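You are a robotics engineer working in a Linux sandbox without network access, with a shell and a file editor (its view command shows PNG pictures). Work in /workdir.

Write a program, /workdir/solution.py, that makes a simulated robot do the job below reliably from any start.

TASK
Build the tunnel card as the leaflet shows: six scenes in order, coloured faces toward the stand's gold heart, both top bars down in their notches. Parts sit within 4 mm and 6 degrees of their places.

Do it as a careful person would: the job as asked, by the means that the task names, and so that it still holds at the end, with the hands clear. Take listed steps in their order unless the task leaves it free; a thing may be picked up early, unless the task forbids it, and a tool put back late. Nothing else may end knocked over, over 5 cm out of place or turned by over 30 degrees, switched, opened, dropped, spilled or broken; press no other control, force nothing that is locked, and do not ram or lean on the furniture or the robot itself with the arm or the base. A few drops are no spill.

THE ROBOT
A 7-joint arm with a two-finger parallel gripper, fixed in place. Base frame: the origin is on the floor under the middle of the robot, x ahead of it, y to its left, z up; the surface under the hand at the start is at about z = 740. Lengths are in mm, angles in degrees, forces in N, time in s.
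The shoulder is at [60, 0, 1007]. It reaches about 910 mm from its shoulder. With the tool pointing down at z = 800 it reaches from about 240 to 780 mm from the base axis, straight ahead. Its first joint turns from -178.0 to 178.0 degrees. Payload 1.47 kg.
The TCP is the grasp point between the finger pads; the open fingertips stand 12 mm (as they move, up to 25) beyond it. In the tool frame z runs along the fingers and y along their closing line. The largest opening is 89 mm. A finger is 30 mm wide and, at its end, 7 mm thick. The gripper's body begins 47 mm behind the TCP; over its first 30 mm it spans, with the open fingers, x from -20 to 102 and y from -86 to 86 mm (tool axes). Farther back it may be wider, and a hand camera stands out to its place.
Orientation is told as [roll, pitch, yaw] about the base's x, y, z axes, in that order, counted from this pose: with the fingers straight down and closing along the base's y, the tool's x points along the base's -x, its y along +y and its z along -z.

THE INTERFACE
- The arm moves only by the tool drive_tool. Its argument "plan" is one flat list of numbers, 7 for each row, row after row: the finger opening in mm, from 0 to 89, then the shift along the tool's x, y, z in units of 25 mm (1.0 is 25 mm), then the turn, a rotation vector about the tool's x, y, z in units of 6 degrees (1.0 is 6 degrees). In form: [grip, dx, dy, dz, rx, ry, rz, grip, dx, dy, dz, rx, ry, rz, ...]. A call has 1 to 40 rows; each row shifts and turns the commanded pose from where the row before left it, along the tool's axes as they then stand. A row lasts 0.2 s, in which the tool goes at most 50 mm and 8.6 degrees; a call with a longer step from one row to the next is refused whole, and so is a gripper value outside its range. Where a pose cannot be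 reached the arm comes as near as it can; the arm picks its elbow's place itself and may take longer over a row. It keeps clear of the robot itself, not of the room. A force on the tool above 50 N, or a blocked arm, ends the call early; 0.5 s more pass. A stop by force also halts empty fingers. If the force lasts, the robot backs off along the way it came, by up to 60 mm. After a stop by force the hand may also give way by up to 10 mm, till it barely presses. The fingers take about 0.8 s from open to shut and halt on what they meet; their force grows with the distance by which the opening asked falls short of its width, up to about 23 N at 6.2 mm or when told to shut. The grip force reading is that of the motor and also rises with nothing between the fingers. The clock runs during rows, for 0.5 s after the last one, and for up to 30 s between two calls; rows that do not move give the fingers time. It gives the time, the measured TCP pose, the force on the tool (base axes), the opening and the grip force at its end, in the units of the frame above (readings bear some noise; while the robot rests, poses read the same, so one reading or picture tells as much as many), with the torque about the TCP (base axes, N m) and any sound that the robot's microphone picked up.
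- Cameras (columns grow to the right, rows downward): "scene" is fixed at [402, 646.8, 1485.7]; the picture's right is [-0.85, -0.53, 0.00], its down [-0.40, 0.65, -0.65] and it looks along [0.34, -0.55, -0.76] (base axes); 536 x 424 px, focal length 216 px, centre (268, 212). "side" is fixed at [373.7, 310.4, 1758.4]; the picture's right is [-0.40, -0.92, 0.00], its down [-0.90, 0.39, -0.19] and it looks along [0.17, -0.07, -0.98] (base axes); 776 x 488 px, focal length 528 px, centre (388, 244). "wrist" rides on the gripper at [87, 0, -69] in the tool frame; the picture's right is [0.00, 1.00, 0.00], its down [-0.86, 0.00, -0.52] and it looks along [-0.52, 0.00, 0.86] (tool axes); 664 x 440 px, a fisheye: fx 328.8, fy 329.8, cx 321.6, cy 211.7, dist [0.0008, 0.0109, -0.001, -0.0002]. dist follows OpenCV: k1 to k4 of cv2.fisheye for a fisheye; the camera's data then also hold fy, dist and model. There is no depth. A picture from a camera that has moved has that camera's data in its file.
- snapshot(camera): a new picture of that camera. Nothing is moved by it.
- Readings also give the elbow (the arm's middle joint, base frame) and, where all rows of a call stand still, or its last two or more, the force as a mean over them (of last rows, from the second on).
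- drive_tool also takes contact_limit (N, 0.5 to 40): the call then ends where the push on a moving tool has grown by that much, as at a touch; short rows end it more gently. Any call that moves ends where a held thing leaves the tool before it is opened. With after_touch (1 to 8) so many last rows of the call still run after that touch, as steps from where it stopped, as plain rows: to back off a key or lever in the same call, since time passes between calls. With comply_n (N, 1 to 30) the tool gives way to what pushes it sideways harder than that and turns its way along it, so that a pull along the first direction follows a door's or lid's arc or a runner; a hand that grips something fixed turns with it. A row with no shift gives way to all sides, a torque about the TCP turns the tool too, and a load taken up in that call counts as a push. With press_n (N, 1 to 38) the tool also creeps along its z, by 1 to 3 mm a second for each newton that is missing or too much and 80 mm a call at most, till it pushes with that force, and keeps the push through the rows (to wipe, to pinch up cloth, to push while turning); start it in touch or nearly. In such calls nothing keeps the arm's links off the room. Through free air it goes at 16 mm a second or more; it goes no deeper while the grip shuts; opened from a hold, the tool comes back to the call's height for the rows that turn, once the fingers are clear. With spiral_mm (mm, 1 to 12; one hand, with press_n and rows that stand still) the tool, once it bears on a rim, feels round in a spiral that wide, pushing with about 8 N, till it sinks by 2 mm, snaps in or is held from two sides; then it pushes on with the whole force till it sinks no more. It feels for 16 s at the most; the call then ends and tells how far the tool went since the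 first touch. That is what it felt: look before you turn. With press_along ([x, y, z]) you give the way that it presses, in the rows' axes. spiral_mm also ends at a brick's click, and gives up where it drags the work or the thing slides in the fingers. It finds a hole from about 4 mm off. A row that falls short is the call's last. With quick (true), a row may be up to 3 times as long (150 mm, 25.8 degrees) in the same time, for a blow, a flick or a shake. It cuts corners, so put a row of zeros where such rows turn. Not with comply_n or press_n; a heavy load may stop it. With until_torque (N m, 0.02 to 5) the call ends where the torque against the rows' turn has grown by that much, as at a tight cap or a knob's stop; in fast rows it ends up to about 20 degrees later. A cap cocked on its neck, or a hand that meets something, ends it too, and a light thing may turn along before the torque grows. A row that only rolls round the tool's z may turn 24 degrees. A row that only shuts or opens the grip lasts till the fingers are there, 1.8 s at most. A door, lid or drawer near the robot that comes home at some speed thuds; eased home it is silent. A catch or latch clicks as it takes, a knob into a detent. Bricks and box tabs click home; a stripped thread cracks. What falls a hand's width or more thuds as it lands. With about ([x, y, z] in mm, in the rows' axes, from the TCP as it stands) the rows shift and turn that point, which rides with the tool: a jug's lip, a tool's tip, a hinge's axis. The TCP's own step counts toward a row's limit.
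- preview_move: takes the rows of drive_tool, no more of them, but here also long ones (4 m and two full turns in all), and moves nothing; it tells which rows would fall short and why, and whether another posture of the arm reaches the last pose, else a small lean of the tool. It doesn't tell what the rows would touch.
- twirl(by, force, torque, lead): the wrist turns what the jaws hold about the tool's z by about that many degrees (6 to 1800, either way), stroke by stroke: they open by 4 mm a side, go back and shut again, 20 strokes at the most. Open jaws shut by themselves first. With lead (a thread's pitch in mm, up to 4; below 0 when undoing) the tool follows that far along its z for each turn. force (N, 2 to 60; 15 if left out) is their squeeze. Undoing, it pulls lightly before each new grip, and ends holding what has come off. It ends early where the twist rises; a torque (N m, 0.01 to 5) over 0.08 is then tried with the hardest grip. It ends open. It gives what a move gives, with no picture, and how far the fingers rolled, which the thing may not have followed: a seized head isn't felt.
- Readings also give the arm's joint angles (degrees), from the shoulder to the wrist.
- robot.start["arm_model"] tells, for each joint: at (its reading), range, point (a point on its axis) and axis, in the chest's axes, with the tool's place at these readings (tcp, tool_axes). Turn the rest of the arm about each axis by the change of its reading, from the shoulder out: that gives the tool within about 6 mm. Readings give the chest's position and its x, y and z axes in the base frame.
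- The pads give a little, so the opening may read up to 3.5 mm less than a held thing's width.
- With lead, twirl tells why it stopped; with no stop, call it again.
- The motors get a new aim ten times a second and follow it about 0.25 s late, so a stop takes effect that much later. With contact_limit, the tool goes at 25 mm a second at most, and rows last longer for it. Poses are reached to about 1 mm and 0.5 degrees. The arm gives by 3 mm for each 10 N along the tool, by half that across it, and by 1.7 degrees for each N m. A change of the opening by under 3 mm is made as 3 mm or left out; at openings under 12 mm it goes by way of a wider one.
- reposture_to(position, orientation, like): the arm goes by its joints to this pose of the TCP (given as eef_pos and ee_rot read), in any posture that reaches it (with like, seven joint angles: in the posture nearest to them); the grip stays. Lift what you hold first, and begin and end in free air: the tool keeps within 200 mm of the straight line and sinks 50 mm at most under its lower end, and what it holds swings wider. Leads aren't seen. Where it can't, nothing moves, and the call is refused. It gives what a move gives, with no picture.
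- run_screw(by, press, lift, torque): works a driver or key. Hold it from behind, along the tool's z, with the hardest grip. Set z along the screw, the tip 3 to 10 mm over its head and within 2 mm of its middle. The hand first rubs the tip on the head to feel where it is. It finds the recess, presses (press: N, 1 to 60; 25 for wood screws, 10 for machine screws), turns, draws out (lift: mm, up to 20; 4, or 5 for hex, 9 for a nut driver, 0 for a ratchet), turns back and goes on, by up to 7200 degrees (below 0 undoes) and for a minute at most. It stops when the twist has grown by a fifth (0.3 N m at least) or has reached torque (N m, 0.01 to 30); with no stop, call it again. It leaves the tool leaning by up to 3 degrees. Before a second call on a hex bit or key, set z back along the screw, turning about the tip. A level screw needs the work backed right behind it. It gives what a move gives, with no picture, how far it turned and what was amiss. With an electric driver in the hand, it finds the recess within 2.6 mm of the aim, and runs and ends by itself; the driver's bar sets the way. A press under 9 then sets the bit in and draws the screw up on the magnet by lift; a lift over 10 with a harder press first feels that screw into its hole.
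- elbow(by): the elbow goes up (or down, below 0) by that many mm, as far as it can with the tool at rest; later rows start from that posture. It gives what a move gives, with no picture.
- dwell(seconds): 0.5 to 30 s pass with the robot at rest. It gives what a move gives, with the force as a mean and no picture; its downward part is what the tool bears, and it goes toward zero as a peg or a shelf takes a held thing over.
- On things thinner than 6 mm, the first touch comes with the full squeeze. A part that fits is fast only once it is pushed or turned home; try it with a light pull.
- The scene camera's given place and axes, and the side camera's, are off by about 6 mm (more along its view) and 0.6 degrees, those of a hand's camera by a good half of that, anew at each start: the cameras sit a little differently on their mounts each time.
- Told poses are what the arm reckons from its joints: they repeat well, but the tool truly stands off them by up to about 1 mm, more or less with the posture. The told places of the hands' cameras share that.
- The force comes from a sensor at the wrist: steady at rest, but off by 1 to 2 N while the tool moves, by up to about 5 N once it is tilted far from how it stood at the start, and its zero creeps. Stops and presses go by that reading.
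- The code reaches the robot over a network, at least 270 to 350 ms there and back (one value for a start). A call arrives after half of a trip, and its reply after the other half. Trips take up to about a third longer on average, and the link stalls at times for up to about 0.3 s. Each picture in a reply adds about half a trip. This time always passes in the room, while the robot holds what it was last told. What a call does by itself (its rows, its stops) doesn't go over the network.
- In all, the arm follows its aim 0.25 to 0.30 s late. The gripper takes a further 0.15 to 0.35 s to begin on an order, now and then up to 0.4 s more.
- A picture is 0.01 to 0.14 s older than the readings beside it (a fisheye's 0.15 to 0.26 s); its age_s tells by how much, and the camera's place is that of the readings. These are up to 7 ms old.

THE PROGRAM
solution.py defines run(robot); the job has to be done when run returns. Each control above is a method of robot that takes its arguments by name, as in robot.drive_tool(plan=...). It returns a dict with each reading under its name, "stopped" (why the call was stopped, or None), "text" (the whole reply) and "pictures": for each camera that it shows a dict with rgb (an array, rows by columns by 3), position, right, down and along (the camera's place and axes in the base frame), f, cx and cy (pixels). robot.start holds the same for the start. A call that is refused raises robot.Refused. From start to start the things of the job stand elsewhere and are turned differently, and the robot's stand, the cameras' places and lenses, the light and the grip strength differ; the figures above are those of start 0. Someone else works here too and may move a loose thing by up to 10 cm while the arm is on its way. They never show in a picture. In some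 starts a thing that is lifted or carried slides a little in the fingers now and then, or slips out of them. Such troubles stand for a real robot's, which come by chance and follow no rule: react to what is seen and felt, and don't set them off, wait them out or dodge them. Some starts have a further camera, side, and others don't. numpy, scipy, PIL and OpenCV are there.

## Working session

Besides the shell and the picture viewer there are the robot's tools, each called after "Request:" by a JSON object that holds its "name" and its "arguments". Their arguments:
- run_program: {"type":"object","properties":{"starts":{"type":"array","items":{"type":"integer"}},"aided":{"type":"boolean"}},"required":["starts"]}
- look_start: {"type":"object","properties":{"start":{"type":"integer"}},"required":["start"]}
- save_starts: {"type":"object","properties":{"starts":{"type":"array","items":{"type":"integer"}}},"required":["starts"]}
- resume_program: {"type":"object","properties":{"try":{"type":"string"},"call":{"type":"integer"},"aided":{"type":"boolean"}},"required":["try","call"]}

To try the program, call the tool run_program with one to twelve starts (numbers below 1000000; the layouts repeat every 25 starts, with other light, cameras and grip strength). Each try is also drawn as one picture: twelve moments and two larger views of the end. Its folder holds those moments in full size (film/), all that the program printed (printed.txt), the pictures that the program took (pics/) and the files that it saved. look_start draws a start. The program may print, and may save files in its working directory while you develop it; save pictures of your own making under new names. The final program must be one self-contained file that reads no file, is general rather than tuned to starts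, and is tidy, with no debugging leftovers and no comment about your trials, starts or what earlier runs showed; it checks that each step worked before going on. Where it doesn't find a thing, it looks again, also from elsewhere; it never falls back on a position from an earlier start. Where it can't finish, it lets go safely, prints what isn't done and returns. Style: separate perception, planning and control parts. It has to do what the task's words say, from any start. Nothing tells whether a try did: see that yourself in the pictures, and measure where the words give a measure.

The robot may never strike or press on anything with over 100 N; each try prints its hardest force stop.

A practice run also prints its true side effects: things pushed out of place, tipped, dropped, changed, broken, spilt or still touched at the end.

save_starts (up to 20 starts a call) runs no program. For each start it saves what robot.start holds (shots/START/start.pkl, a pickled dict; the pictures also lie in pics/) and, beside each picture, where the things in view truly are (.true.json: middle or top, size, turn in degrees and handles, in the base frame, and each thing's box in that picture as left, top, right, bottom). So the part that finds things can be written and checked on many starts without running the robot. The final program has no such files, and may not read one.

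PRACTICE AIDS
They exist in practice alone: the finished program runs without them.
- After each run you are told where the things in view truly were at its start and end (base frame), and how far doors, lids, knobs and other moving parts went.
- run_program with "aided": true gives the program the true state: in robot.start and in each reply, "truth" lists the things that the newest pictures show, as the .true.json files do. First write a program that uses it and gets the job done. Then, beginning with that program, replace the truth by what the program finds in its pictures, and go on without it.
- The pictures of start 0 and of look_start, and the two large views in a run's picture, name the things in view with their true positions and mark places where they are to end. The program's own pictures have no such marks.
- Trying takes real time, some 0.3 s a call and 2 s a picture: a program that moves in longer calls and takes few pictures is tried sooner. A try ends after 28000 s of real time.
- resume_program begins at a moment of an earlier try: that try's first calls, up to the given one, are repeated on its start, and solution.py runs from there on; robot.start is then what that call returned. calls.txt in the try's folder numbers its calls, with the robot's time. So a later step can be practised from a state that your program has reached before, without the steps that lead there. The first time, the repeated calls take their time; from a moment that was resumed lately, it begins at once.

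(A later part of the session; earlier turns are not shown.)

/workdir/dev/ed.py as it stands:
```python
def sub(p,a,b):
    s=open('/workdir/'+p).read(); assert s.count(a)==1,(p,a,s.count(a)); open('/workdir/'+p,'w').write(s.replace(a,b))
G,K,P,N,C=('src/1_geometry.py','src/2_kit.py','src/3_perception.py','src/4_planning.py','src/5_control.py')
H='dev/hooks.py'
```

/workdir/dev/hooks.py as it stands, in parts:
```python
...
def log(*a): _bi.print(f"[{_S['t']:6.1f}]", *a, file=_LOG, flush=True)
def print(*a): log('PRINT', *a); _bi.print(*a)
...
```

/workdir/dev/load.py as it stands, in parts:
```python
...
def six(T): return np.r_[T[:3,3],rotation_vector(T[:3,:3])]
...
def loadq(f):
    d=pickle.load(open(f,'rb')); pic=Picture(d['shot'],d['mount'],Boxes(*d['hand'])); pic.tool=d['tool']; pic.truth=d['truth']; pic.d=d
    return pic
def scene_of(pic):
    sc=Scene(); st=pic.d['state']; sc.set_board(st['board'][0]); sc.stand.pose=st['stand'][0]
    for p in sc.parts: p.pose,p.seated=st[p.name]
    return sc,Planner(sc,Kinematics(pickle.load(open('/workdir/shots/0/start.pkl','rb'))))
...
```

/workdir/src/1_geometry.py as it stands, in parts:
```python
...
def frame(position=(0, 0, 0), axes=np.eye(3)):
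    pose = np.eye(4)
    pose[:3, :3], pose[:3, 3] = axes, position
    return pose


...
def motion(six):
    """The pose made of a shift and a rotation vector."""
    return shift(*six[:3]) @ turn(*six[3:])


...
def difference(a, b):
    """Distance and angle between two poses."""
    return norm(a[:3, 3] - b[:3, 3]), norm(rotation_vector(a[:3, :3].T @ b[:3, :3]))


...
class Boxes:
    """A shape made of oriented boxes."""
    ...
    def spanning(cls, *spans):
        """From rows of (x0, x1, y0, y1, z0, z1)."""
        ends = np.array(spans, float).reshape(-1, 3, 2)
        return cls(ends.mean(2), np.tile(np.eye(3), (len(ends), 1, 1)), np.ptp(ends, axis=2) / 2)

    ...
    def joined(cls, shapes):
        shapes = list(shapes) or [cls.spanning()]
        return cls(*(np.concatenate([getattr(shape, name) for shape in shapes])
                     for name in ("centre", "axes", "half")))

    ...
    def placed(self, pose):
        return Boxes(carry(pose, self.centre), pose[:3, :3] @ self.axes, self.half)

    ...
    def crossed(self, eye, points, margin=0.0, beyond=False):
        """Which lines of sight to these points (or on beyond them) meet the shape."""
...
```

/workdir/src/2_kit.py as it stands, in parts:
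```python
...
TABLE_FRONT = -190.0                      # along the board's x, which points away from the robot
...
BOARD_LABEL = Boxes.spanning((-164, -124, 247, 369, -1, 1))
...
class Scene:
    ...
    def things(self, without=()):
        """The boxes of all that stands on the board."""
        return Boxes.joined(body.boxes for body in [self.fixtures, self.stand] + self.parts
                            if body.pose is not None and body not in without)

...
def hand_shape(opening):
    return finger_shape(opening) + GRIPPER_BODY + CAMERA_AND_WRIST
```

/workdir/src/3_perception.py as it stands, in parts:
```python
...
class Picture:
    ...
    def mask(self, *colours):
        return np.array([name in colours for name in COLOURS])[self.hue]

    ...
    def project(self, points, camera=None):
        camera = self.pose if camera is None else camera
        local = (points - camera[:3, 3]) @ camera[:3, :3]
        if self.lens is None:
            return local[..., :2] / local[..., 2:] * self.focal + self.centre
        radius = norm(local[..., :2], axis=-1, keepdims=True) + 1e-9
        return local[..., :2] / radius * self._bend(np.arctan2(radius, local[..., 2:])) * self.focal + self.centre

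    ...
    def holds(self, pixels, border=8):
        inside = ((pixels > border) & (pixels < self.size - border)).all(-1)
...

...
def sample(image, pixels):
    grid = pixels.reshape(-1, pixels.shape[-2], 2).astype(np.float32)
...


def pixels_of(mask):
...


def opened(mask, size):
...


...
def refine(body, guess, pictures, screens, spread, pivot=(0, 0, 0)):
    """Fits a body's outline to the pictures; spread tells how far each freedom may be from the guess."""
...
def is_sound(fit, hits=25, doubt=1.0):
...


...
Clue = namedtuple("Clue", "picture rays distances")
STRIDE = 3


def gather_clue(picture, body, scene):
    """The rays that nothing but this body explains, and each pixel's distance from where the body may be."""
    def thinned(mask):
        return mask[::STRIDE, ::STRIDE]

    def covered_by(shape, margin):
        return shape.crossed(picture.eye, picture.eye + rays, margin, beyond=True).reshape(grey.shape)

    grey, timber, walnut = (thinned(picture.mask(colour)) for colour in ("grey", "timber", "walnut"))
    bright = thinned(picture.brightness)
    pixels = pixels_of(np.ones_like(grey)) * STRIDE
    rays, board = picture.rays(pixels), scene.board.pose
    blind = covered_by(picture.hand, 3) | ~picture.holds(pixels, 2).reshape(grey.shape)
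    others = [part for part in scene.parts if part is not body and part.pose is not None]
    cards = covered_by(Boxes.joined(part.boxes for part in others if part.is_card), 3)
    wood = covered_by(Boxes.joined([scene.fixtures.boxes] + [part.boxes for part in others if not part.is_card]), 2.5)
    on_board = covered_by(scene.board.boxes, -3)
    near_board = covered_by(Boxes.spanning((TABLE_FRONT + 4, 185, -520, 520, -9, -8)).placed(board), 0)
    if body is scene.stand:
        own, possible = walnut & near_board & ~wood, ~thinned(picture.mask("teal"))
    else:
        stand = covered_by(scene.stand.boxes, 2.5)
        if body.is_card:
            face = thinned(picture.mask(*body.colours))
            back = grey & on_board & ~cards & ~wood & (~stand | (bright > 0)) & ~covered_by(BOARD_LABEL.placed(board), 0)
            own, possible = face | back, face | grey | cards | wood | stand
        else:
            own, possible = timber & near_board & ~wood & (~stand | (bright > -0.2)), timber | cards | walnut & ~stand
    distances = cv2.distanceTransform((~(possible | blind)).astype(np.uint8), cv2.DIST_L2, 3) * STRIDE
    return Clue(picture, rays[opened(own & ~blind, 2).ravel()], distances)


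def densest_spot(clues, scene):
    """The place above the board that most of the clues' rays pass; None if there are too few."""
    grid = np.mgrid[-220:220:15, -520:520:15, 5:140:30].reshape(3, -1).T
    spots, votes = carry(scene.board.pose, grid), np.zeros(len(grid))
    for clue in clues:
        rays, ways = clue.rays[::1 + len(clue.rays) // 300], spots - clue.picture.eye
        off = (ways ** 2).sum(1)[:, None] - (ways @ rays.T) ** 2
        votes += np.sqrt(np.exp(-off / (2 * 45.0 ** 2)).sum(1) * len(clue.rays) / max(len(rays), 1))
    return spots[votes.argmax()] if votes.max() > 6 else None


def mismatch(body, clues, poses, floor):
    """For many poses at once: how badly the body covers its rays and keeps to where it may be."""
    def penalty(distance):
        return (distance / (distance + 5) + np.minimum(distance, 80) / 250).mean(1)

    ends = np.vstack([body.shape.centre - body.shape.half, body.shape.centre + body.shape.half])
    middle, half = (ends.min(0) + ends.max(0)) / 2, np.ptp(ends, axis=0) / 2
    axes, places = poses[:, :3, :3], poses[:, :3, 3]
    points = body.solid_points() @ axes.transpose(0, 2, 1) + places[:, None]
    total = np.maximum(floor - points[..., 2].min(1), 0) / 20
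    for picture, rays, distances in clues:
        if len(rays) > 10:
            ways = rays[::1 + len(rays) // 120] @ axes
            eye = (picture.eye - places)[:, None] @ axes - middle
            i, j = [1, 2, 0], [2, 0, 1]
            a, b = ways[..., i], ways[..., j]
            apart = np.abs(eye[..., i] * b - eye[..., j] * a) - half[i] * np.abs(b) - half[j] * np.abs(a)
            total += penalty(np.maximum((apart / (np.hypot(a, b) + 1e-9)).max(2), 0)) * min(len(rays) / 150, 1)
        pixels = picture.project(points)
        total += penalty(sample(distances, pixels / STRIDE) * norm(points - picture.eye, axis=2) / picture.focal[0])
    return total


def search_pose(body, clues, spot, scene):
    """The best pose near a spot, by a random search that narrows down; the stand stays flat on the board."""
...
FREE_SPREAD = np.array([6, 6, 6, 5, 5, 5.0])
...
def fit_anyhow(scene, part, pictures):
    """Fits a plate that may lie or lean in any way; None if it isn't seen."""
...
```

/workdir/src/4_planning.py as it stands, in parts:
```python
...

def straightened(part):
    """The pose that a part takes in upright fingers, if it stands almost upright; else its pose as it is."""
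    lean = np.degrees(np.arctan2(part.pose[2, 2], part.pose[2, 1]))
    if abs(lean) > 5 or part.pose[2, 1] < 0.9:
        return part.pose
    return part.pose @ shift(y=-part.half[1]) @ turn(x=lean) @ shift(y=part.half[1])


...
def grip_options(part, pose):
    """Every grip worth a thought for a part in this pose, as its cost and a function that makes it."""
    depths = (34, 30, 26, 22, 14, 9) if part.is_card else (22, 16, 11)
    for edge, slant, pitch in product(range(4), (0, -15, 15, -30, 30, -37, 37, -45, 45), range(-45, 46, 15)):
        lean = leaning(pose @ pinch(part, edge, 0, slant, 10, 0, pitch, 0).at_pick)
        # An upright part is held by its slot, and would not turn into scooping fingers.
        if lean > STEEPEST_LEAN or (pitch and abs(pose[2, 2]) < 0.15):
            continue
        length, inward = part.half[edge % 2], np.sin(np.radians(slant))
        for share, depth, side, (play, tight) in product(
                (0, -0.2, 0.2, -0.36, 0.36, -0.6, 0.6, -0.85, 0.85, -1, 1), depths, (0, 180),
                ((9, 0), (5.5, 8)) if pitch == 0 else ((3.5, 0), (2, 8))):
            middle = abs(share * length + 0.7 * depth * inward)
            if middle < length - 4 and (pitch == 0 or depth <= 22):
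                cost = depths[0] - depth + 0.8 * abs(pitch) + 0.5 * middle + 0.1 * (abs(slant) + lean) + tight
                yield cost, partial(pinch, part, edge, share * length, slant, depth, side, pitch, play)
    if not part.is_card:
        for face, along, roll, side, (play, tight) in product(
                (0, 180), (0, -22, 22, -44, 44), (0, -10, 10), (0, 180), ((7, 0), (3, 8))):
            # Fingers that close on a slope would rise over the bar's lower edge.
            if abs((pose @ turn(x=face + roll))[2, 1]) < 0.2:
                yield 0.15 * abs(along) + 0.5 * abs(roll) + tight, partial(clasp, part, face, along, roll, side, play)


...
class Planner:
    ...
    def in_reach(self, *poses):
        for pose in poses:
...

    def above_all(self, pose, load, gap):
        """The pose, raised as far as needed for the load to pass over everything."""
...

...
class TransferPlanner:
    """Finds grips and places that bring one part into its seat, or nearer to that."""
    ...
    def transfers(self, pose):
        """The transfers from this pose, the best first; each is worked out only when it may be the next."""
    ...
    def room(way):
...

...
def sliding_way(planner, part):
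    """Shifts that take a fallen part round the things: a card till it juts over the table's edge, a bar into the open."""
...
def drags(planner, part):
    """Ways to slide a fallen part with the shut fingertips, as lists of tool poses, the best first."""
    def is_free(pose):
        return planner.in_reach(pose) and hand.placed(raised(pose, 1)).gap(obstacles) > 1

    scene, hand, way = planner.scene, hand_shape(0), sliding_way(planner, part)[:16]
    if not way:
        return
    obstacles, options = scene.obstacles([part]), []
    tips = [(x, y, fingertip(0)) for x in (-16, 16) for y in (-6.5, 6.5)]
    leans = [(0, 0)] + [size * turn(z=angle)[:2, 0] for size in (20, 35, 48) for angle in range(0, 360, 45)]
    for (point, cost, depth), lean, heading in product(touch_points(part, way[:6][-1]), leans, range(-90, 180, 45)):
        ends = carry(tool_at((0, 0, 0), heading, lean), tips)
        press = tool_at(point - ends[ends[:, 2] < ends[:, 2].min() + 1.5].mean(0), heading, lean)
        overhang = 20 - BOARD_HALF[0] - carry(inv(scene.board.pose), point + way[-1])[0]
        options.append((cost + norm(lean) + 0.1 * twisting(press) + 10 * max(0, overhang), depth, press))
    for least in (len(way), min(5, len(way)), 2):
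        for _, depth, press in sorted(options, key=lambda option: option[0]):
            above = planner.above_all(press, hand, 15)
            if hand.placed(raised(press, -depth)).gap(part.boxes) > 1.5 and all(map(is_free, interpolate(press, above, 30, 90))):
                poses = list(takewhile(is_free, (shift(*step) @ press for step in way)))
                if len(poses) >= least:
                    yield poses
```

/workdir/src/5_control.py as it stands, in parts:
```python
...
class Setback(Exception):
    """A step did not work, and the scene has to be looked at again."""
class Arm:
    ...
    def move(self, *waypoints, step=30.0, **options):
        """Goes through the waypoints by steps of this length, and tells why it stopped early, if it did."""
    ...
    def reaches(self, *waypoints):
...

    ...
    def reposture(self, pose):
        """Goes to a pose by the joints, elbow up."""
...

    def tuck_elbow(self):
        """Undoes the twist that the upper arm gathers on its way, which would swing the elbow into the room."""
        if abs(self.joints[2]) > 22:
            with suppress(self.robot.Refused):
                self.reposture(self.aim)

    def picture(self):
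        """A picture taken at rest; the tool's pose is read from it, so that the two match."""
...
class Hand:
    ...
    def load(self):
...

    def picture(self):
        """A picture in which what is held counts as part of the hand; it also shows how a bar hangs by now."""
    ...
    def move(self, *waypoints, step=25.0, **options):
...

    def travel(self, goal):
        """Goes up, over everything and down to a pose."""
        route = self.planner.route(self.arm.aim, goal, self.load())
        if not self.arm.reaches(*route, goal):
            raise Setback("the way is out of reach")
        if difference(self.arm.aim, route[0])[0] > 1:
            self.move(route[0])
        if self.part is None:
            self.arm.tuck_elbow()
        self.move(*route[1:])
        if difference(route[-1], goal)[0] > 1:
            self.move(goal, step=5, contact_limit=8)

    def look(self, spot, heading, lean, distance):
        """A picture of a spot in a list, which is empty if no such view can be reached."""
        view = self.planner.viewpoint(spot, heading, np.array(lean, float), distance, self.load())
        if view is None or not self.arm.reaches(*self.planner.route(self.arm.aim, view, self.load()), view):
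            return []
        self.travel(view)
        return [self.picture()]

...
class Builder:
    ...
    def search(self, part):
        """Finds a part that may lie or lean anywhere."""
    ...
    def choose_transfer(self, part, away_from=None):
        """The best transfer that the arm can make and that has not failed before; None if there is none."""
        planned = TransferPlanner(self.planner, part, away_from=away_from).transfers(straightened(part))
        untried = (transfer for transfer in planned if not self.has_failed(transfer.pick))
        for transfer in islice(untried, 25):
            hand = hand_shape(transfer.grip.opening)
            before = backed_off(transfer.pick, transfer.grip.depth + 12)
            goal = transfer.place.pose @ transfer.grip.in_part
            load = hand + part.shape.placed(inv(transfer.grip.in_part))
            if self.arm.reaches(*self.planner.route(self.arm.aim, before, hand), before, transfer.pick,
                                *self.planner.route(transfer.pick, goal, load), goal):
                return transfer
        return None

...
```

View /workdir/pics/b.png

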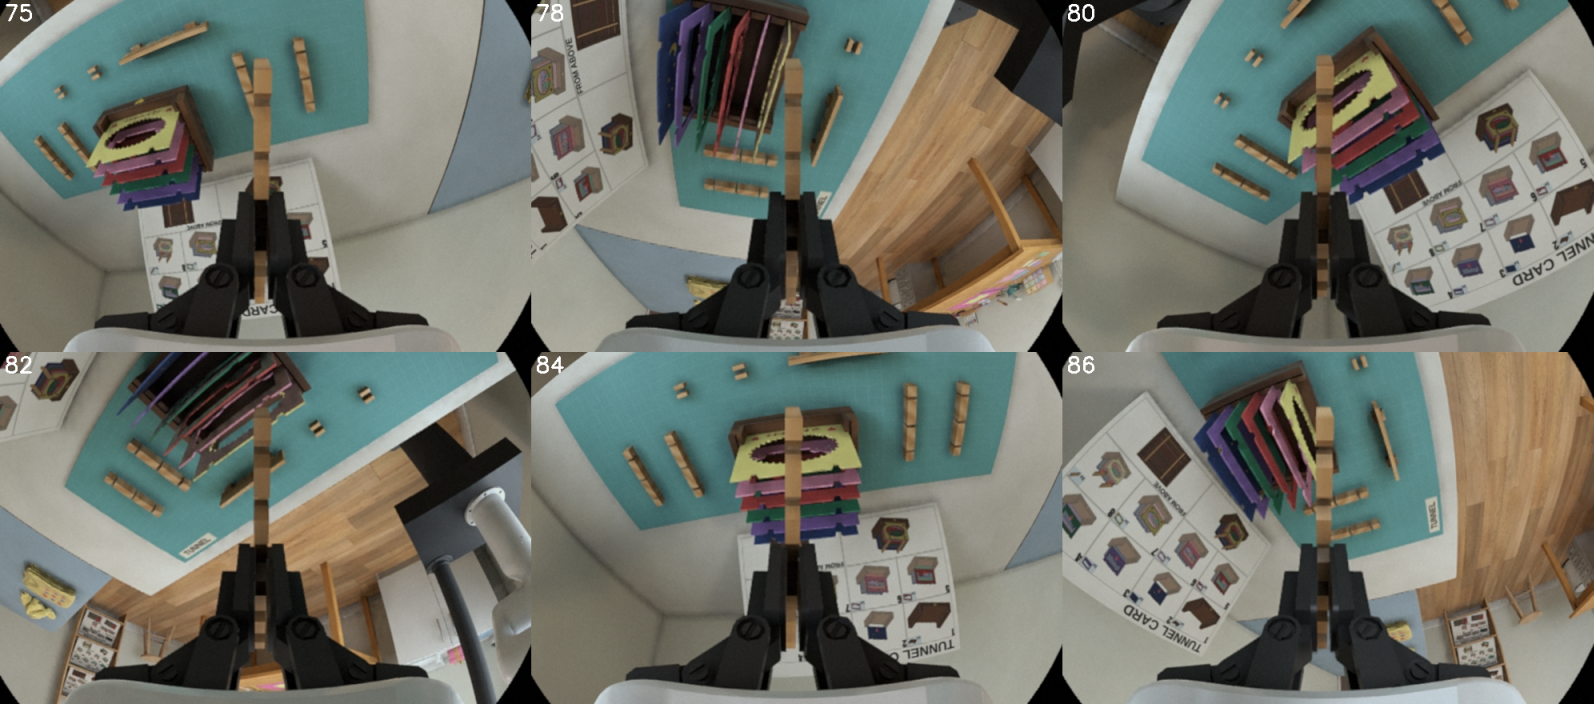

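View /workdir/pics/a.png

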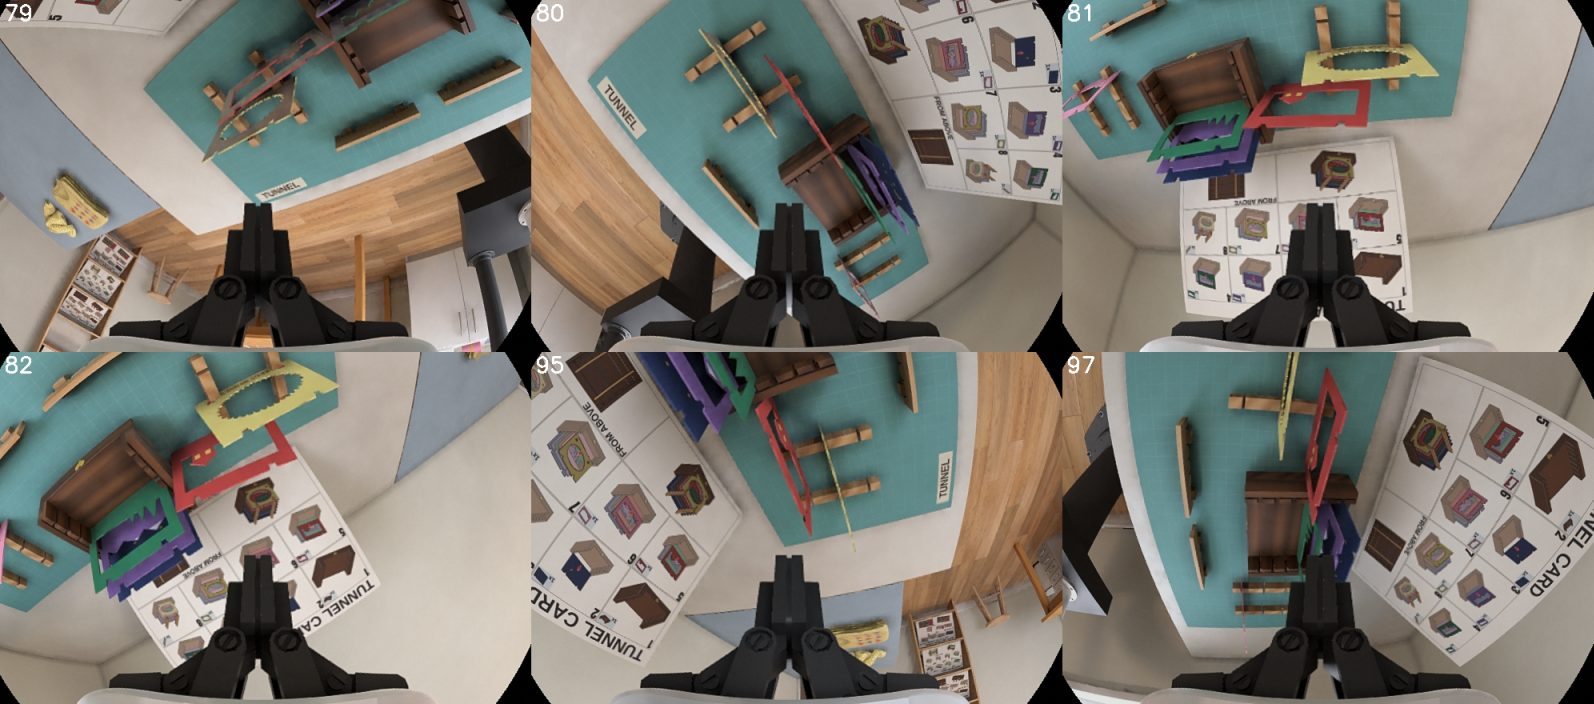

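```bash
cd /workdir/dev && cat load.py; cat t14.py
```

```text
import glob,pickle,sys,time
exec(''.join(open(f).read() for f in sorted(glob.glob('/workdir/src/[0-9]_*.py'))))
np.set_printoptions(suppress=True,legacy='1.25',linewidth=160,precision=2)
def tool(p,r): return frame(p,Rotation.from_euler('xyz',r,degrees=True).as_matrix())@TOOL_DOWN
def loadp(f,mount=np.eye(4),w=0):
    d=pickle.load(open(f,'rb')); T=tool(d[1],d[2])
    pic=Picture(d[0],mount,(finger_shape(w)+GRIPPER_BODY).placed(T)); pic.tool=T; pic.truth=d[3] if len(d)>3 else None
    return pic
def six(T): return np.r_[T[:3,3],rotation_vector(T[:3,:3])]
PAL={'walnut':(10,40,70),'teal':(150,150,0),'grey':(128,128,128),'timber':(20,90,160),'navy':(160,0,0),'purple':(200,0,150),'green':(0,160,0),'red':(0,0,255),'pink':(200,150,255),'yellow':(0,255,255)}
def labels(pic): return np.array([PAL[n] for n in COLOURS],np.uint8)[pic.hue]
def draw(pic,boxes,im=None,col=(0,255,255),s=1):
    if im is None: im=cv2.resize(pic.rgb[...,::-1].astype(np.uint8),None,fx=s,fy=s,interpolation=cv2.INTER_CUBIC)
    P,_=boxes.edge_samples(3.0)
    for u in pic.project(P):
        if np.isfinite(u).all() and abs(u).max()<2000: cv2.circle(im,(int(round((u[0]+.5)*s-.5)),int(round((u[1]+.5)*s-.5))),0,col,-1)
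    return im
def sheet(ims,cols,f='/workdir/pics/a.png',sc=1):
    ims=list(ims)
    while len(ims)%cols: ims.append(np.zeros_like(ims[0]))
    im=np.vstack([np.hstack(ims[i:i+cols]) for i in range(0,len(ims),cols)])
    cv2.imwrite(f,cv2.resize(im,None,fx=sc,fy=sc,interpolation=cv2.INTER_AREA))
def loadq(f):
    d=pickle.load(open(f,'rb')); pic=Picture(d['shot'],d['mount'],Boxes(*d['hand'])); pic.tool=d['tool']; pic.truth=d['truth']; pic.d=d
    return pic
def scene_of(pic):
    sc=Scene(); st=pic.d['state']; sc.set_board(st['board'][0]); sc.stand.pose=st['stand'][0]
    for p in sc.parts: p.pose,p.seated=st[p.name]
    return sc,Planner(sc,Kinematics(pickle.load(open('/workdir/shots/0/start.pkl','rb'))))
def tell(t): 
    return f"depth {t.grip.depth:.0f} open {t.grip.opening:.0f} scoop {difference(t.grip.in_part,t.grip.at_pick)[1]:.0f} at {t.grip.in_part[:2,3].round(0)} pick {stance(t.pick).round(0)} -> {t.place.fitting[:1]} {stance(t.place.pose@t.grip.in_part).round(0)}"
exec(open('load.py').read())
# usage: run part pics...
run,name=sys.argv[1:3]
pics=[loadq('../runs/%s/p%03d.pkl'%(run,int(f))) for f in sys.argv[3:]]
sc,pl=scene_of(pics[-1]); part=[p for p in sc.parts if p.name.startswith(name)][0]
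part.pose=None
f=fit_anyhow(sc,part,pics); print(six(f.pose),f.hits,f.misses,f.doubt)
ims=[]
for p in pics:
    im=draw(p,part.shape.placed(f.pose),s=2); c=(p.project(f.pose[:3,3])*2).astype(int)
    im=np.pad(im,((300,300),(300,300),(0,0)))[c[1]+300-220:c[1]+300+220,c[0]+300-300:c[0]+300+300]
    ims.append(im)
sheet(ims,2)
```

```bash
cd /workdir/dev && cat > t24.py <<'E'
exec(open('load.py').read())
run='029_start133'
truth=frame((648.2,393.7,814.3),Rotation.from_rotvec((79.4,-63.3,-75.8),degrees=True).as_matrix())
for first in (63,67,75,79,83,87,91,95,102,106,110,118,122):
    pics=[loadq('../runs/%s/p%03d.pkl'%(run,f)) for f in range(first,first+4)]
    sc,pl=scene_of(pics[-1]); part=sc.cards[3]; part.pose=None
    clues=[gather_clue(p,part,sc) for p in pics]; spot=densest_spot(clues,sc)
    pose=search_pose(part,clues,spot,sc)
    f=refine(part,truth,pics,sc.things([part]),FREE_SPREAD)
    print(first,spot,[len(c.rays) for c in clues],six(pose)[:3],mismatch(part,clues,np.array([pose,truth]),738),f.hits,f.misses)
E
python t24.py; python t14.py 029_start133 cottage 83 84 85 86
```

```text
63 [622.73 393.92 873.5 ] [20, 11, 302, 303] [631.96 383.26 874.65] [0.47 0.5 ] 313 56
67 [652.68 378.84 843.5 ] [234, 210, 415, 560] [654.94 386.66 857.52] [0.53 0.37] 408 13
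75 [622.81 423.92 873.5 ] [69, 208, 280, 403] [628.34 417.77 890.11] [0.74 1.22] 175 45
79 [622.68 378.92 873.5 ] [146, 20, 483, 542] [639.03 388.78 852.43] [0.39 0.24] 348 27
83 [652.68 378.84 843.5 ] [284, 257, 451, 646] [654.94 387.06 854.35] [0.67 0.56] 407 12
87 [652.6  348.84 843.5 ] [0, 157, 432, 289] [664.16 342.22 864.61] [0.11 0.14] 160 4
91 [622.68 378.92 873.5 ] [71, 30, 612, 682] [642.19 378.24 857.72] [0.32 0.2 ] 307 10
95 [652.68 378.84 843.5 ] [251, 211, 378, 583] [655.24 384.31 856.5 ] [0.57 0.41] 413 14
102 [637.73 393.88 873.5 ] [14, 170, 529, 476] [649.05 388.13 835.76] [0.88 0.7 ] 293 34
106 [637.68 378.88 843.5 ] [155, 0, 745, 787] [643.11 387.55 848.87] [0.46 0.38] 275 58
110 [652.68 378.84 843.5 ] [263, 290, 440, 669] [655.76 387.45 856.55] [0.67 0.5 ] 407 12
118 [622.77 408.92 873.5 ] [64, 195, 270, 408] [628.06 417.1  890.24] [0.7  1.19] 150 64
122 [637.68 378.88 843.5 ] [127, 45, 519, 528] [648.98 386.91 825.18] [0.28 0.21] 325 26
[658.01 389.23 865.86 -92.33  84.68 -50.29] 108 149 [0.2  0.39 0.2  0.16 0.24 0.32]
```

View /workdir/pics/a.png

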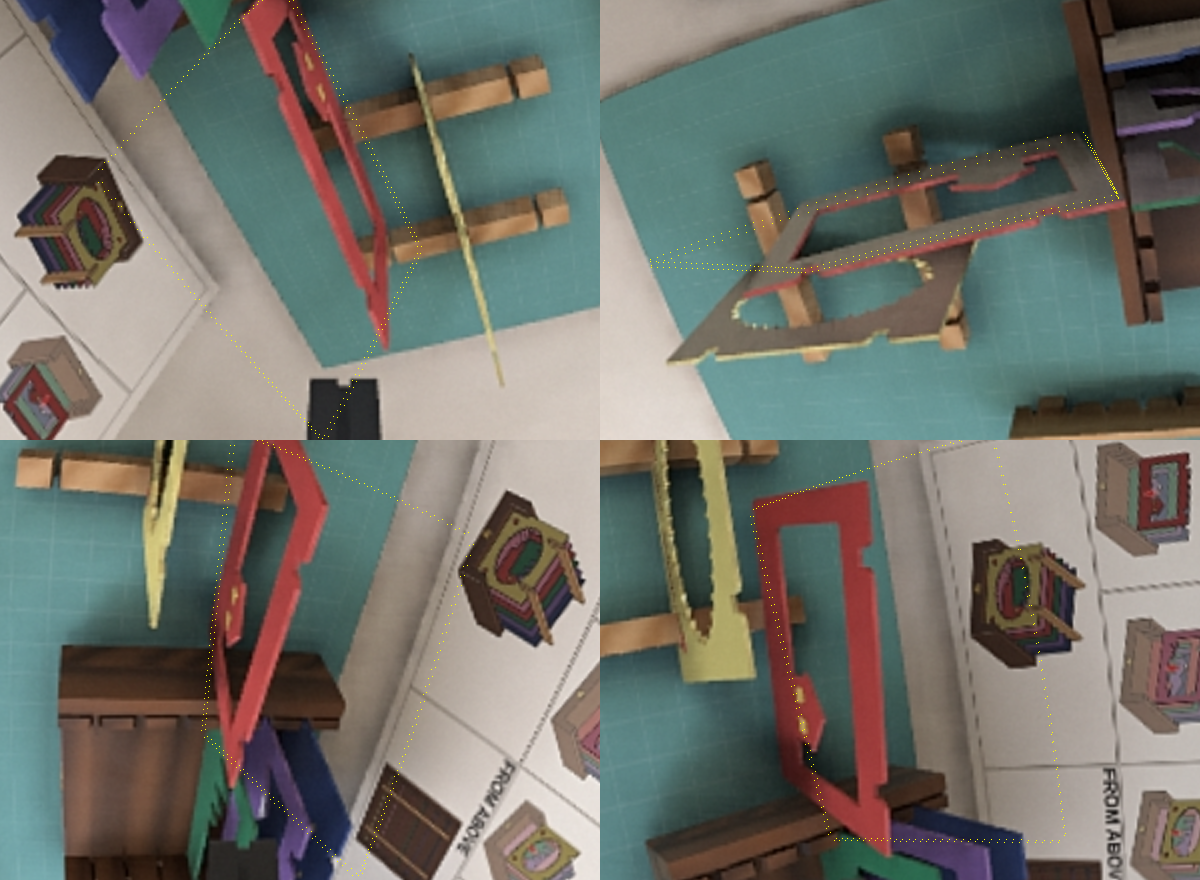

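```bash
cd /workdir && cat > /tmp/e.py <<'E'
exec(open('dev/ed.py').read())
sub(P,'''    """The rays that nothing but this body explains, and each pixel's distance from where the body may be."""''',
'''    """The rays that only this body explains, and each pixel's distance from where its front or its back may be."""''')
sub(P,'''        own, possible = walnut & near_board & ~wood, ~thinned(picture.mask("teal"))''','''        own = walnut & near_board & ~wood
        front = back = ~thinned(picture.mask("teal"))''')
sub(P,'''            face = thinned(picture.mask(*body.colours))
            back = grey & on_board & ~cards & ~wood & (~stand | (bright > 0)) & ~covered_by(BOARD_LABEL.placed(board), 0)
            own, possible = face | back, face | grey | cards | wood | stand
        else:
            own, possible = timber & near_board & ~wood & (~stand | (bright > -0.2)), timber | cards | walnut & ~stand
    distances = cv2.distanceTransform((~(possible | blind)).astype(np.uint8), cv2.DIST_L2, 3) * STRIDE
''','''            face, label = thinned(picture.mask(*body.colours)), covered_by(BOARD_LABEL.placed(board), 0)
            own = face | grey & on_board & ~(cards | wood | label) & (~stand | (bright > 0))
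            front = face | cards | wood | stand
            back = front | grey
        else:
            own = timber & near_board & ~wood & (~stand | (bright > -0.2))
            front = back = timber | cards | walnut & ~stand
    distances = [cv2.distanceTransform((~(possible | blind)).astype(np.uint8), cv2.DIST_L2, 3) * STRIDE
                 for possible in (front, back)]
''')
sub(P,'''    """For many poses at once: how badly the body covers its rays and keeps to where it may be."""''',
'''    """For many poses at once: how badly the body covers its rays and, facing either way, keeps to where it may be."""''')
sub(P,'''    total = np.maximum(floor - points[..., 2].min(1), 0) / 20
''','''    total = np.tile(np.maximum(floor - points[..., 2].min(1), 0) / 20, (2, 1))
''')
sub(P,'''        pixels = picture.project(points)
        total += penalty(sample(distances, pixels / STRIDE) * norm(points - picture.eye, axis=2) / picture.focal[0])
    return total
''','''        pixels, scale = picture.project(points) / STRIDE, norm(points - picture.eye, axis=2) / picture.focal[0]
        strays = [penalty(sample(image, pixels) * scale) for image in distances]
        total += np.where(((picture.eye - places) * axes[..., 2]).sum(1) > 0, strays, strays[::-1])
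    return total.min(0)
''')
sub(C,'''    def tuck_elbow(self):
        """Undoes the twist that the upper arm gathers on its way, which would swing the elbow into the room."""
        if abs(self.joints[2]) > 22:
            with suppress(self.robot.Refused):
                self.reposture(self.aim)

''','''    def is_twisted(self):
        """Whether the elbow has swung out into the room, or the wrist has turned over, on the way."""
        return abs(self.joints[2]) > 22 or abs(self.joints[4]) > 110

''')
sub(C,'''    def travel(self, goal):
        """Goes up, over everything and down to a pose."""
        route = self.planner.route(self.arm.aim, goal, self.load())
        if not self.arm.reaches(*route, goal):
            raise Setback("the way is out of reach")
        if difference(self.arm.aim, route[0])[0] > 1:
            self.move(route[0])
        if self.part is None:
            self.arm.tuck_elbow()
        self.move(*route[1:])
        if difference(route[-1], goal)[0] > 1:
            self.move(goal, step=5, contact_limit=8)
''','''    def untwist(self):
        """Lets a twisted arm find its plain posture again, well above the things and with an empty hand."""
        if self.part is None and self.arm.is_twisted():
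            heights = (self.planner.above_all(self.arm.aim, self.load(), gap) for gap in (70, 50, 30, 15))
            free = next((pose for pose in heights if self.planner.in_reach(pose)), None)
            if free is not None:
                self.arm.move(free, step=25)
                with suppress(self.arm.robot.Refused):
                    self.arm.reposture(free)

    def route_to(self, goal):
        """The way up and over everything to above a pose; None if the arm cannot follow it."""
        self.untwist()
        route = self.planner.route(self.arm.aim, goal, self.load())
        return route if self.arm.reaches(*route, goal) else None

    def travel(self, goal, route=None):
        route = route or self.route_to(goal)
        if route is None:
            raise Setback("the way is out of reach")
        if difference(self.arm.aim, route[0])[0] > 1:
            self.move(route[0])
        self.move(*route[1:])
        if difference(route[-1], goal)[0] > 1:
            self.move(goal, step=5, contact_limit=8)
''')
sub(C,'''        if view is None or not self.arm.reaches(*self.planner.route(self.arm.aim, view, self.load()), view):
            return []
        self.travel(view)
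''','''        route = None if view is None else self.route_to(view)
        if route is None:
            return []
        self.travel(view, route)
''')
sub(C,'''        planned = TransferPlanner(self.planner, part, away_from=away_from).transfers(straightened(part))
''','''        self.hand.untwist()
        planned = TransferPlanner(self.planner, part, away_from=away_from).transfers(straightened(part))
''')
sub(N,'''    scene, hand, way = planner.scene, hand_shape(0), sliding_way(planner, part)[:16]
    if not way:
        return
''','''    scene, hand, way = planner.scene, hand_shape(0), sliding_way(planner, part)[:16]
    if is_upright(part.pose) or not way:
        return
''')
sub(N,'''def straightened(part):''','''def is_upright(pose):
    """Whether a plate in this pose stands on one of its edges."""
    return abs(pose[2, 2]) < 0.15


def straightened(part):''')
sub(N,'''(pitch and abs(pose[2, 2]) < 0.15)''','''(pitch and is_upright(pose))''')
E
python /tmp/e.py && cd dev && python t24.py && cat > t25.py <<'E'
exec(open('load.py').read())
import re
from multiprocessing import Pool
cases=[]
for d in sorted(glob.glob('../runs/02[69]_*')):
    for l in open(d+'/log.txt'):
        m=re.search(r'fit_anyhow\s+(\w+ card) \[([p\d,]+)\] => Fit\(\[(.*?)\] hits (\d+) miss (\d+)',l)
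        if m: cases.append((d,m[1],[int(x[1:]) for x in m[2].split(',')],np.array(m[3].split(),float),int(m[4]),int(m[5])))
def go(c):
    d,name,ns,s,h,mi=c
    try: pics=[loadq('%s/p%03d.pkl'%(d,n)) for n in ns]
    except FileNotFoundError: return None
    sc,pl=scene_of(pics[-1]); part=[p for p in sc.parts if p.name==name][0]; part.pose=None
    f=fit_anyhow(sc,part,pics)
    old=h>=60 and mi<=.15*h; new=is_sound(f,hits=60); dd=difference(f.pose,motion(s))
    if old!=new or (old and (dd[0]>2 or dd[1]>3)) or not new: print(d[8:],name,ns[0],'old',h,mi,'new',f.hits,f.misses,np.round(dd),flush=True)
    return old,new
with Pool(2) as p: R=[r for r in p.map(go,cases,1) if r]
print(len(R),np.sum(R,0))
E
OMP_NUM_THREADS=1 OPENBLAS_NUM_THREADS=1 timeout 560 python t25.py
```

```text
63 [622.73 393.92 873.5 ] [20, 11, 302, 303] [631.95 383.03 874.53] [0.47 0.61] 313 56
67 [652.68 378.84 843.5 ] [234, 210, 415, 560] [654.99 386.65 857.43] [0.53 0.41] 408 13
75 [622.81 423.92 873.5 ] [69, 208, 280, 403] [628.06 416.84 890.16] [0.74 1.29] 175 45
79 [622.68 378.92 873.5 ] [146, 20, 483, 542] [640.1  383.23 852.9 ] [0.37 0.31] 348 27
83 [652.68 378.84 843.5 ] [284, 257, 451, 646] [654.96 386.97 854.56] [0.67 0.59] 407 12
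87 [652.6  348.84 843.5 ] [0, 157, 432, 289] [656.17 346.9  845.68] [0.12 0.14] 160 4
91 [622.68 378.92 873.5 ] [71, 30, 612, 682] [642.19 378.29 857.56] [0.32 0.22] 307 10
95 [652.68 378.84 843.5 ] [251, 211, 378, 583] [655.25 384.3  856.88] [0.57 0.44] 413 14
102 [637.73 393.88 873.5 ] [14, 170, 529, 476] [614.99 387.76 967.81] [0.66 0.71] 293 34
106 [637.68 378.88 843.5 ] [155, 0, 745, 787] [643.26 387.63 848.84] [0.46 0.38] 275 58
110 [652.68 378.84 843.5 ] [263, 290, 440, 669] [655.84 387.32 856.58] [0.67 0.53] 407 12
118 [622.77 408.92 873.5 ] [64, 195, 270, 408] [628.31 416.09 892.63] [0.71 1.27] 150 64
122 [637.68 378.88 843.5 ] [127, 45, 519, 528] [638.44 387.85 849.82] [0.39 0.31] 325 26
026_start113 sky card 15 old 381 13 new 82 179 [ 37. 141.]
026_start114 forest card 36 old 332 11 new 50 208 [ 75. 137.]
026_start116 sky card 15 old 390 7 new 59 253 [ 22. 166.]
026_start116 mountain card 38 old 100 219 new 102 221 [0. 0.]
026_start116 mountain card 42 old 179 241 new 180 241 [0. 0.]
026_start116 mountain card 50 old 14 37 new 17 8 [ 33. 168.]
026_start116 mountain card 46 old 43 262 new 35 209 [9. 9.]
026_start116 mountain card 54 old 66 4 new 66 4 [0. 0.]
026_start116 mountain card 58 old 44 177 new 48 210 [5. 4.]
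026_start116 mountain card 62 old 301 53 new 84 187 [ 44. 121.]
026_start116 mountain card 66 old 40 200 new 48 200 [ 8. 10.]
026_start116 mountain card 70 old 66 163 new 66 163 [0. 0.]
026_start116 mountain card 74 old 6 171 new 34 67 [83. 62.]
026_start116 mountain card 78 old 147 3 new 146 3 [0. 0.]
026_start116 mountain card 82 old 40 214 new 36 223 [1. 6.]
026_start116 mountain card 89 old 130 278 new 58 195 [22. 13.]
026_start116 mountain card 93 old 172 292 new 167 281 [0. 0.]
026_start116 mountain card 97 old 43 184 new 43 175 [1. 3.]
026_start116 mountain card 101 old 33 15 new 15 35 [54. 40.]
026_start116 mountain card 105 old 38 65 new 32 18 [42. 90.]
026_start116 mountain card 109 old 68 233 new 76 218 [2. 6.]
026_start116 mountain card 113 old 298 52 new 82 230 [ 45. 120.]
026_start116 mountain card 117 old 326 56 new 90 248 [ 34. 116.]
026_start116 mountain card 121 old 42 176 new 29 214 [28. 33.]
026_start116 mountain card 125 old 20 161 new 17 7 [121. 130.]
026_start116 mountain card 129 old 124 3 new 50 26 [24. 49.]
026_start116 mountain card 133 old 31 219 new 47 184 [33. 27.]
026_start116 mountain card 140 old 122 202 new 114 198 [0. 1.]
026_start116 mountain card 144 old 173 277 new 172 276 [0. 0.]
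026_start116 mountain card 148 old 36 224 new 37 224 [2. 1.]
026_start116 mountain card 152 old 15 39 new 27 22 [48. 58.]
026_start116 mountain card 156 old 74 54 new 74 54 [0. 0.]
026_start116 mountain card 160 old 39 223 new 37 220 [2. 2.]
026_start116 mountain card 164 old 295 52 new 89 182 [ 45. 121.]
026_start116 mountain card 168 old 161 218 new 339 48 [ 41. 118.]
026_start116 mountain card 172 old 45 210 new 45 203 [2. 2.]
026_start116 mountain card 176 old 9 129 new 15 46 [ 82. 103.]
026_start116 mountain card 180 old 156 4 new 156 3 [0. 0.]
026_start116 mountain card 184 old 49 178 new 46 182 [0. 0.]
026_start117 garden card 60 old 373 1 new 54 200 [ 82. 144.]
026_start118 forest card 38 old 58 231 new 59 224 [5. 6.]
026_start119 mountain card 29 old 431 1 new 111 161 [ 64. 180.]
026_start119 garden card 173 old 397 4 new 59 215 [ 87. 142.]
026_start120 sky card 22 old 293 4 new 45 167 [ 48. 104.]
029_start130 forest card 29 old 267 50 new 269 47 [0. 0.]
029_start130 forest card 33 old 43 206 new 104 195 [10. 14.]
029_start130 forest card 37 old 276 44 new 69 191 [33. 67.]
029_start130 forest card 45 old 50 174 new 29 153 [ 35. 152.]
029_start130 forest card 49 old 98 231 new 99 224 [0. 0.]
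029_start132 cottage card 39 old 57 224 new 42 189 [102.  75.]
029_start132 cottage card 43 old 49 115 new 57 111 [7. 2.]
029_start132 cottage card 47 old 112 160 new 114 158 [1. 0.]
029_start132 cottage card 55 old 40 187 new 43 192 [0. 0.]
029_start132 cottage card 59 old 103 112 new 100 116 [0. 0.]
029_start132 cottage card 67 old 95 30 new 54 69 [ 25. 152.]
029_start132 cottage card 63 old 115 155 new 118 158 [0. 0.]
029_start132 cottage card 71 old 312 15 new 38 139 [ 20. 169.]
029_start133 cottage card 59 old 57 185 new 56 179 [13. 16.]
029_start133 forest card 43 old 347 4 new 40 241 [ 58. 164.]
029_start133 cottage card 63 old 71 240 new 65 184 [11.  6.]
029_start133 cottage card 67 old 110 121 new 110 122 [0. 0.]
029_start133 cottage card 75 old 37 186 new 37 193 [2. 2.]
029_start133 cottage card 79 old 73 135 new 75 180 [12. 10.]
029_start133 cottage card 87 old 29 73 new 56 89 [ 28. 174.]
029_start133 cottage card 83 old 108 149 new 111 144 [1. 1.]
029_start133 cottage card 91 old 65 136 new 67 135 [1. 0.]
029_start133 cottage card 95 old 114 132 new 116 131 [0. 0.]
029_start133 cottage card 102 old 118 136 new 45 177 [133. 106.]
029_start133 cottage card 106 old 57 168 new 59 169 [0. 0.]
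029_start133 cottage card 110 old 92 154 new 92 148 [1. 0.]
029_start133 cottage card 118 old 35 195 new 33 194 [1. 1.]
029_start133 cottage card 122 old 325 27 new 66 139 [ 27. 160.]
029_start135 forest card 41 old 412 12 new 57 267 [ 26. 132.]
129 [71 57]
```

```bash
cd /workdir && cat > /tmp/e.py <<'E'
exec(open('dev/ed.py').read())
s=open('src/3_perception.py').read()
a=s.index('def gather_clue'); b=s.index('def densest_spot')
s=s[:a]+'''def gather_clue(picture, body, scene):
    """The rays that only this body explains, and each pixel's distance from them and from where the body may be."""
    def thinned(mask):
        return mask[::STRIDE, ::STRIDE]

    def covered_by(shape, margin):
        return shape.crossed(picture.eye, picture.eye + rays, margin, beyond=True).reshape(grey.shape)

    grey, timber, walnut = (thinned(picture.mask(colour)) for colour in ("grey", "timber", "walnut"))
    bright = thinned(picture.brightness)
    pixels = pixels_of(np.ones_like(grey)) * STRIDE
    rays, board = picture.rays(pixels), scene.board.pose
    blind = covered_by(picture.hand, 3) | ~picture.holds(pixels, 2).reshape(grey.shape)
    others = [part for part in scene.parts if part is not body and part.pose is not None]
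    cards = covered_by(Boxes.joined(part.boxes for part in others if part.is_card), 3)
    wood = covered_by(Boxes.joined([scene.fixtures.boxes] + [part.boxes for part in others if not part.is_card]), 2.5)
    on_board = covered_by(scene.board.boxes, -3)
    near_board = covered_by(Boxes.spanning((TABLE_FRONT + 4, 185, -520, 520, -9, -8)).placed(board), 0)
    if body is scene.stand:
        own, possible = walnut & near_board & ~wood, ~thinned(picture.mask("teal"))
    else:
        stand = covered_by(scene.stand.boxes, 2.5)
        if body.is_card:
            face, label = thinned(picture.mask(*body.colours)), covered_by(BOARD_LABEL.placed(board), 0)
            own = face | grey & on_board & ~(cards | wood | label) & (~stand | (bright > 0))
            possible = face | grey | cards | wood | stand
        else:
            own, possible = timber & near_board & ~wood & (~stand | (bright > -0.2)), timber | cards | walnut & ~stand
    distances = [cv2.distanceTransform((~mask).astype(np.uint8), cv2.DIST_L2, 3) * STRIDE
                 for mask in (own & ~blind, possible | blind)]
    return Clue(picture, rays[opened(own & ~blind, 2).ravel()], distances)


'''+s[b:]
open('src/3_perception.py','w').write(s)
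sub(P,''', facing either way, keeps''',''' keeps''')
sub(P,'''    total = np.tile(np.maximum(floor - points[..., 2].min(1), 0) / 20, (2, 1))
''','''    total = np.maximum(floor - points[..., 2].min(1), 0) / 20
''')
sub(P,'''        strays = [penalty(sample(image, pixels) * scale) for image in distances]
        total += np.where(((picture.eye - places) * axes[..., 2]).sum(1) > 0, strays, strays[::-1])
    return total.min(0)
''','''        from_own, from_possible = (sample(image, pixels) * scale for image in distances)
        from_own[~picture.holds(pixels * STRIDE, 3)] = np.inf
        total += penalty(from_possible) + UNSURE * penalty(np.minimum(from_own, CAP))
    return total
''')
sub(P,'''STRIDE = 3
''','''STRIDE = 3
UNSURE, CAP = 0.0, 10
''')
E
python /tmp/e.py && cd dev && cat > t25.py <<'E'
exec(open('load.py').read())
import re,os
from multiprocessing import Pool
cases=[]
for d in sorted(glob.glob('../runs/02[69]_*')):
    L=open(d+'/log.txt').read().splitlines(); mine=[]
    for i,l in enumerate(L):
        m=re.search(r'fit_anyhow\s+(\w+ \w+) \[([p\d,]+)\] => Fit\(\[(.*?)\] hits (\d+) miss (\d+)',l)
        if m: mine.append([d,m[1],[int(x[1:]) for x in m[2].split(',')],np.array(m[3].split(),float),int(m[4]),int(m[5])])
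    if '116' in d: mine=mine[:8]
    if '126' in d: mine=[c for c in mine if c[2][0] not in (78,82)]
    cases+=mine
kind=os.environ.get('KIND','card'); cases=[c for c in cases if kind in c[1]]
variants=sys.argv[1:]
def go(c):
    d,name,ns,s,h,mi=c
    try: pics=[loadq('%s/p%03d.pkl'%(d,n)) for n in ns]
    except FileNotFoundError: return None
    sc,pl=scene_of(pics[-1]); part=[p for p in sc.parts if p.name==name][0]; part.pose=None
    out=[]
    for v in variants:
        exec(v,globals()); f=fit_anyhow(sc,part,pics); out.append(f)
    old=h>=60 and mi<=.15*h; new=[is_sound(f,hits=60) for f in out]
    odd=[old and n and difference(f.pose,motion(s))[0]>3 for n,f in zip(new,out)]
    if os.environ.get('V') and (not all(new) or any(odd)): print(d[8:],name,ns[0],'old',h,mi,'new',*[(f.hits,f.misses) if f else None for f in out],'ODD' if any(odd) else '',flush=True)
    return [old]+new+odd
t=time.time()
with Pool(2) as p: R=[r for r in p.map(go,cases,1) if r]
print(len(R),np.sum(R,0),time.time()-t)
E
export OMP_NUM_THREADS=1 OPENBLAS_NUM_THREADS=1; V=1 timeout 575 python t25.py "UNSURE,CAP=0.3,10" "UNSURE,CAP=0.7,10" "UNSURE,CAP=0.7,60"
```

```text
026_start116 mountain card 46 old 43 262 new (53, 211) (60, 234) (267, 68) 
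026_start116 mountain card 50 old 14 37 new (8, 74) (14, 66) (7, 91) 
026_start116 mountain card 54 old 66 4 new (67, 4) (66, 4) (69, 14) 
026_start116 mountain card 58 old 44 177 new (62, 205) (259, 66) (259, 66) 
026_start118 forest card 38 old 58 231 new (53, 353) (397, 11) (397, 11) 
026_start119 mountain card 29 old 431 1 new (121, 178) (431, 1) (431, 1) 
029_start130 forest card 29 old 267 50 new (269, 47) (268, 49) (268, 49) 
029_start130 forest card 37 old 276 44 new (276, 44) (276, 44) (277, 44) 
029_start130 forest card 45 old 50 174 new (19, 105) (48, 34) (21, 90) 
029_start132 cottage card 39 old 57 224 new (305, 56) (306, 56) (312, 62) 
029_start132 cottage card 43 old 49 115 new (70, 115) (273, 73) (275, 74) 
029_start132 cottage card 55 old 40 187 new (42, 197) (36, 204) (68, 155) 
029_start132 cottage card 59 old 103 112 new (273, 52) (273, 51) (273, 47) 
029_start133 cottage card 59 old 57 185 new (120, 134) (294, 33) (298, 33) 
029_start133 cottage card 63 old 71 240 new (86, 156) (312, 56) (312, 56) 
029_start133 cottage card 75 old 37 186 new (35, 194) (49, 232) (46, 237) 
029_start133 cottage card 83 old 108 149 new (107, 147) (409, 12) (409, 12) 
029_start133 cottage card 87 old 29 73 new (24, 108) (160, 4) (63, 95) 
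029_start133 cottage card 91 old 65 136 new (88, 134) (78, 96) (305, 8) 
029_start133 cottage card 106 old 57 168 new (279, 57) (279, 57) (279, 59) 
029_start133 cottage card 118 old 35 195 new (41, 202) (60, 161) (47, 231) 
99 [68 78 83 83  0  0  0] 418.62823462486267<string>:590: RuntimeWarning: overflow encountered in multiply
```

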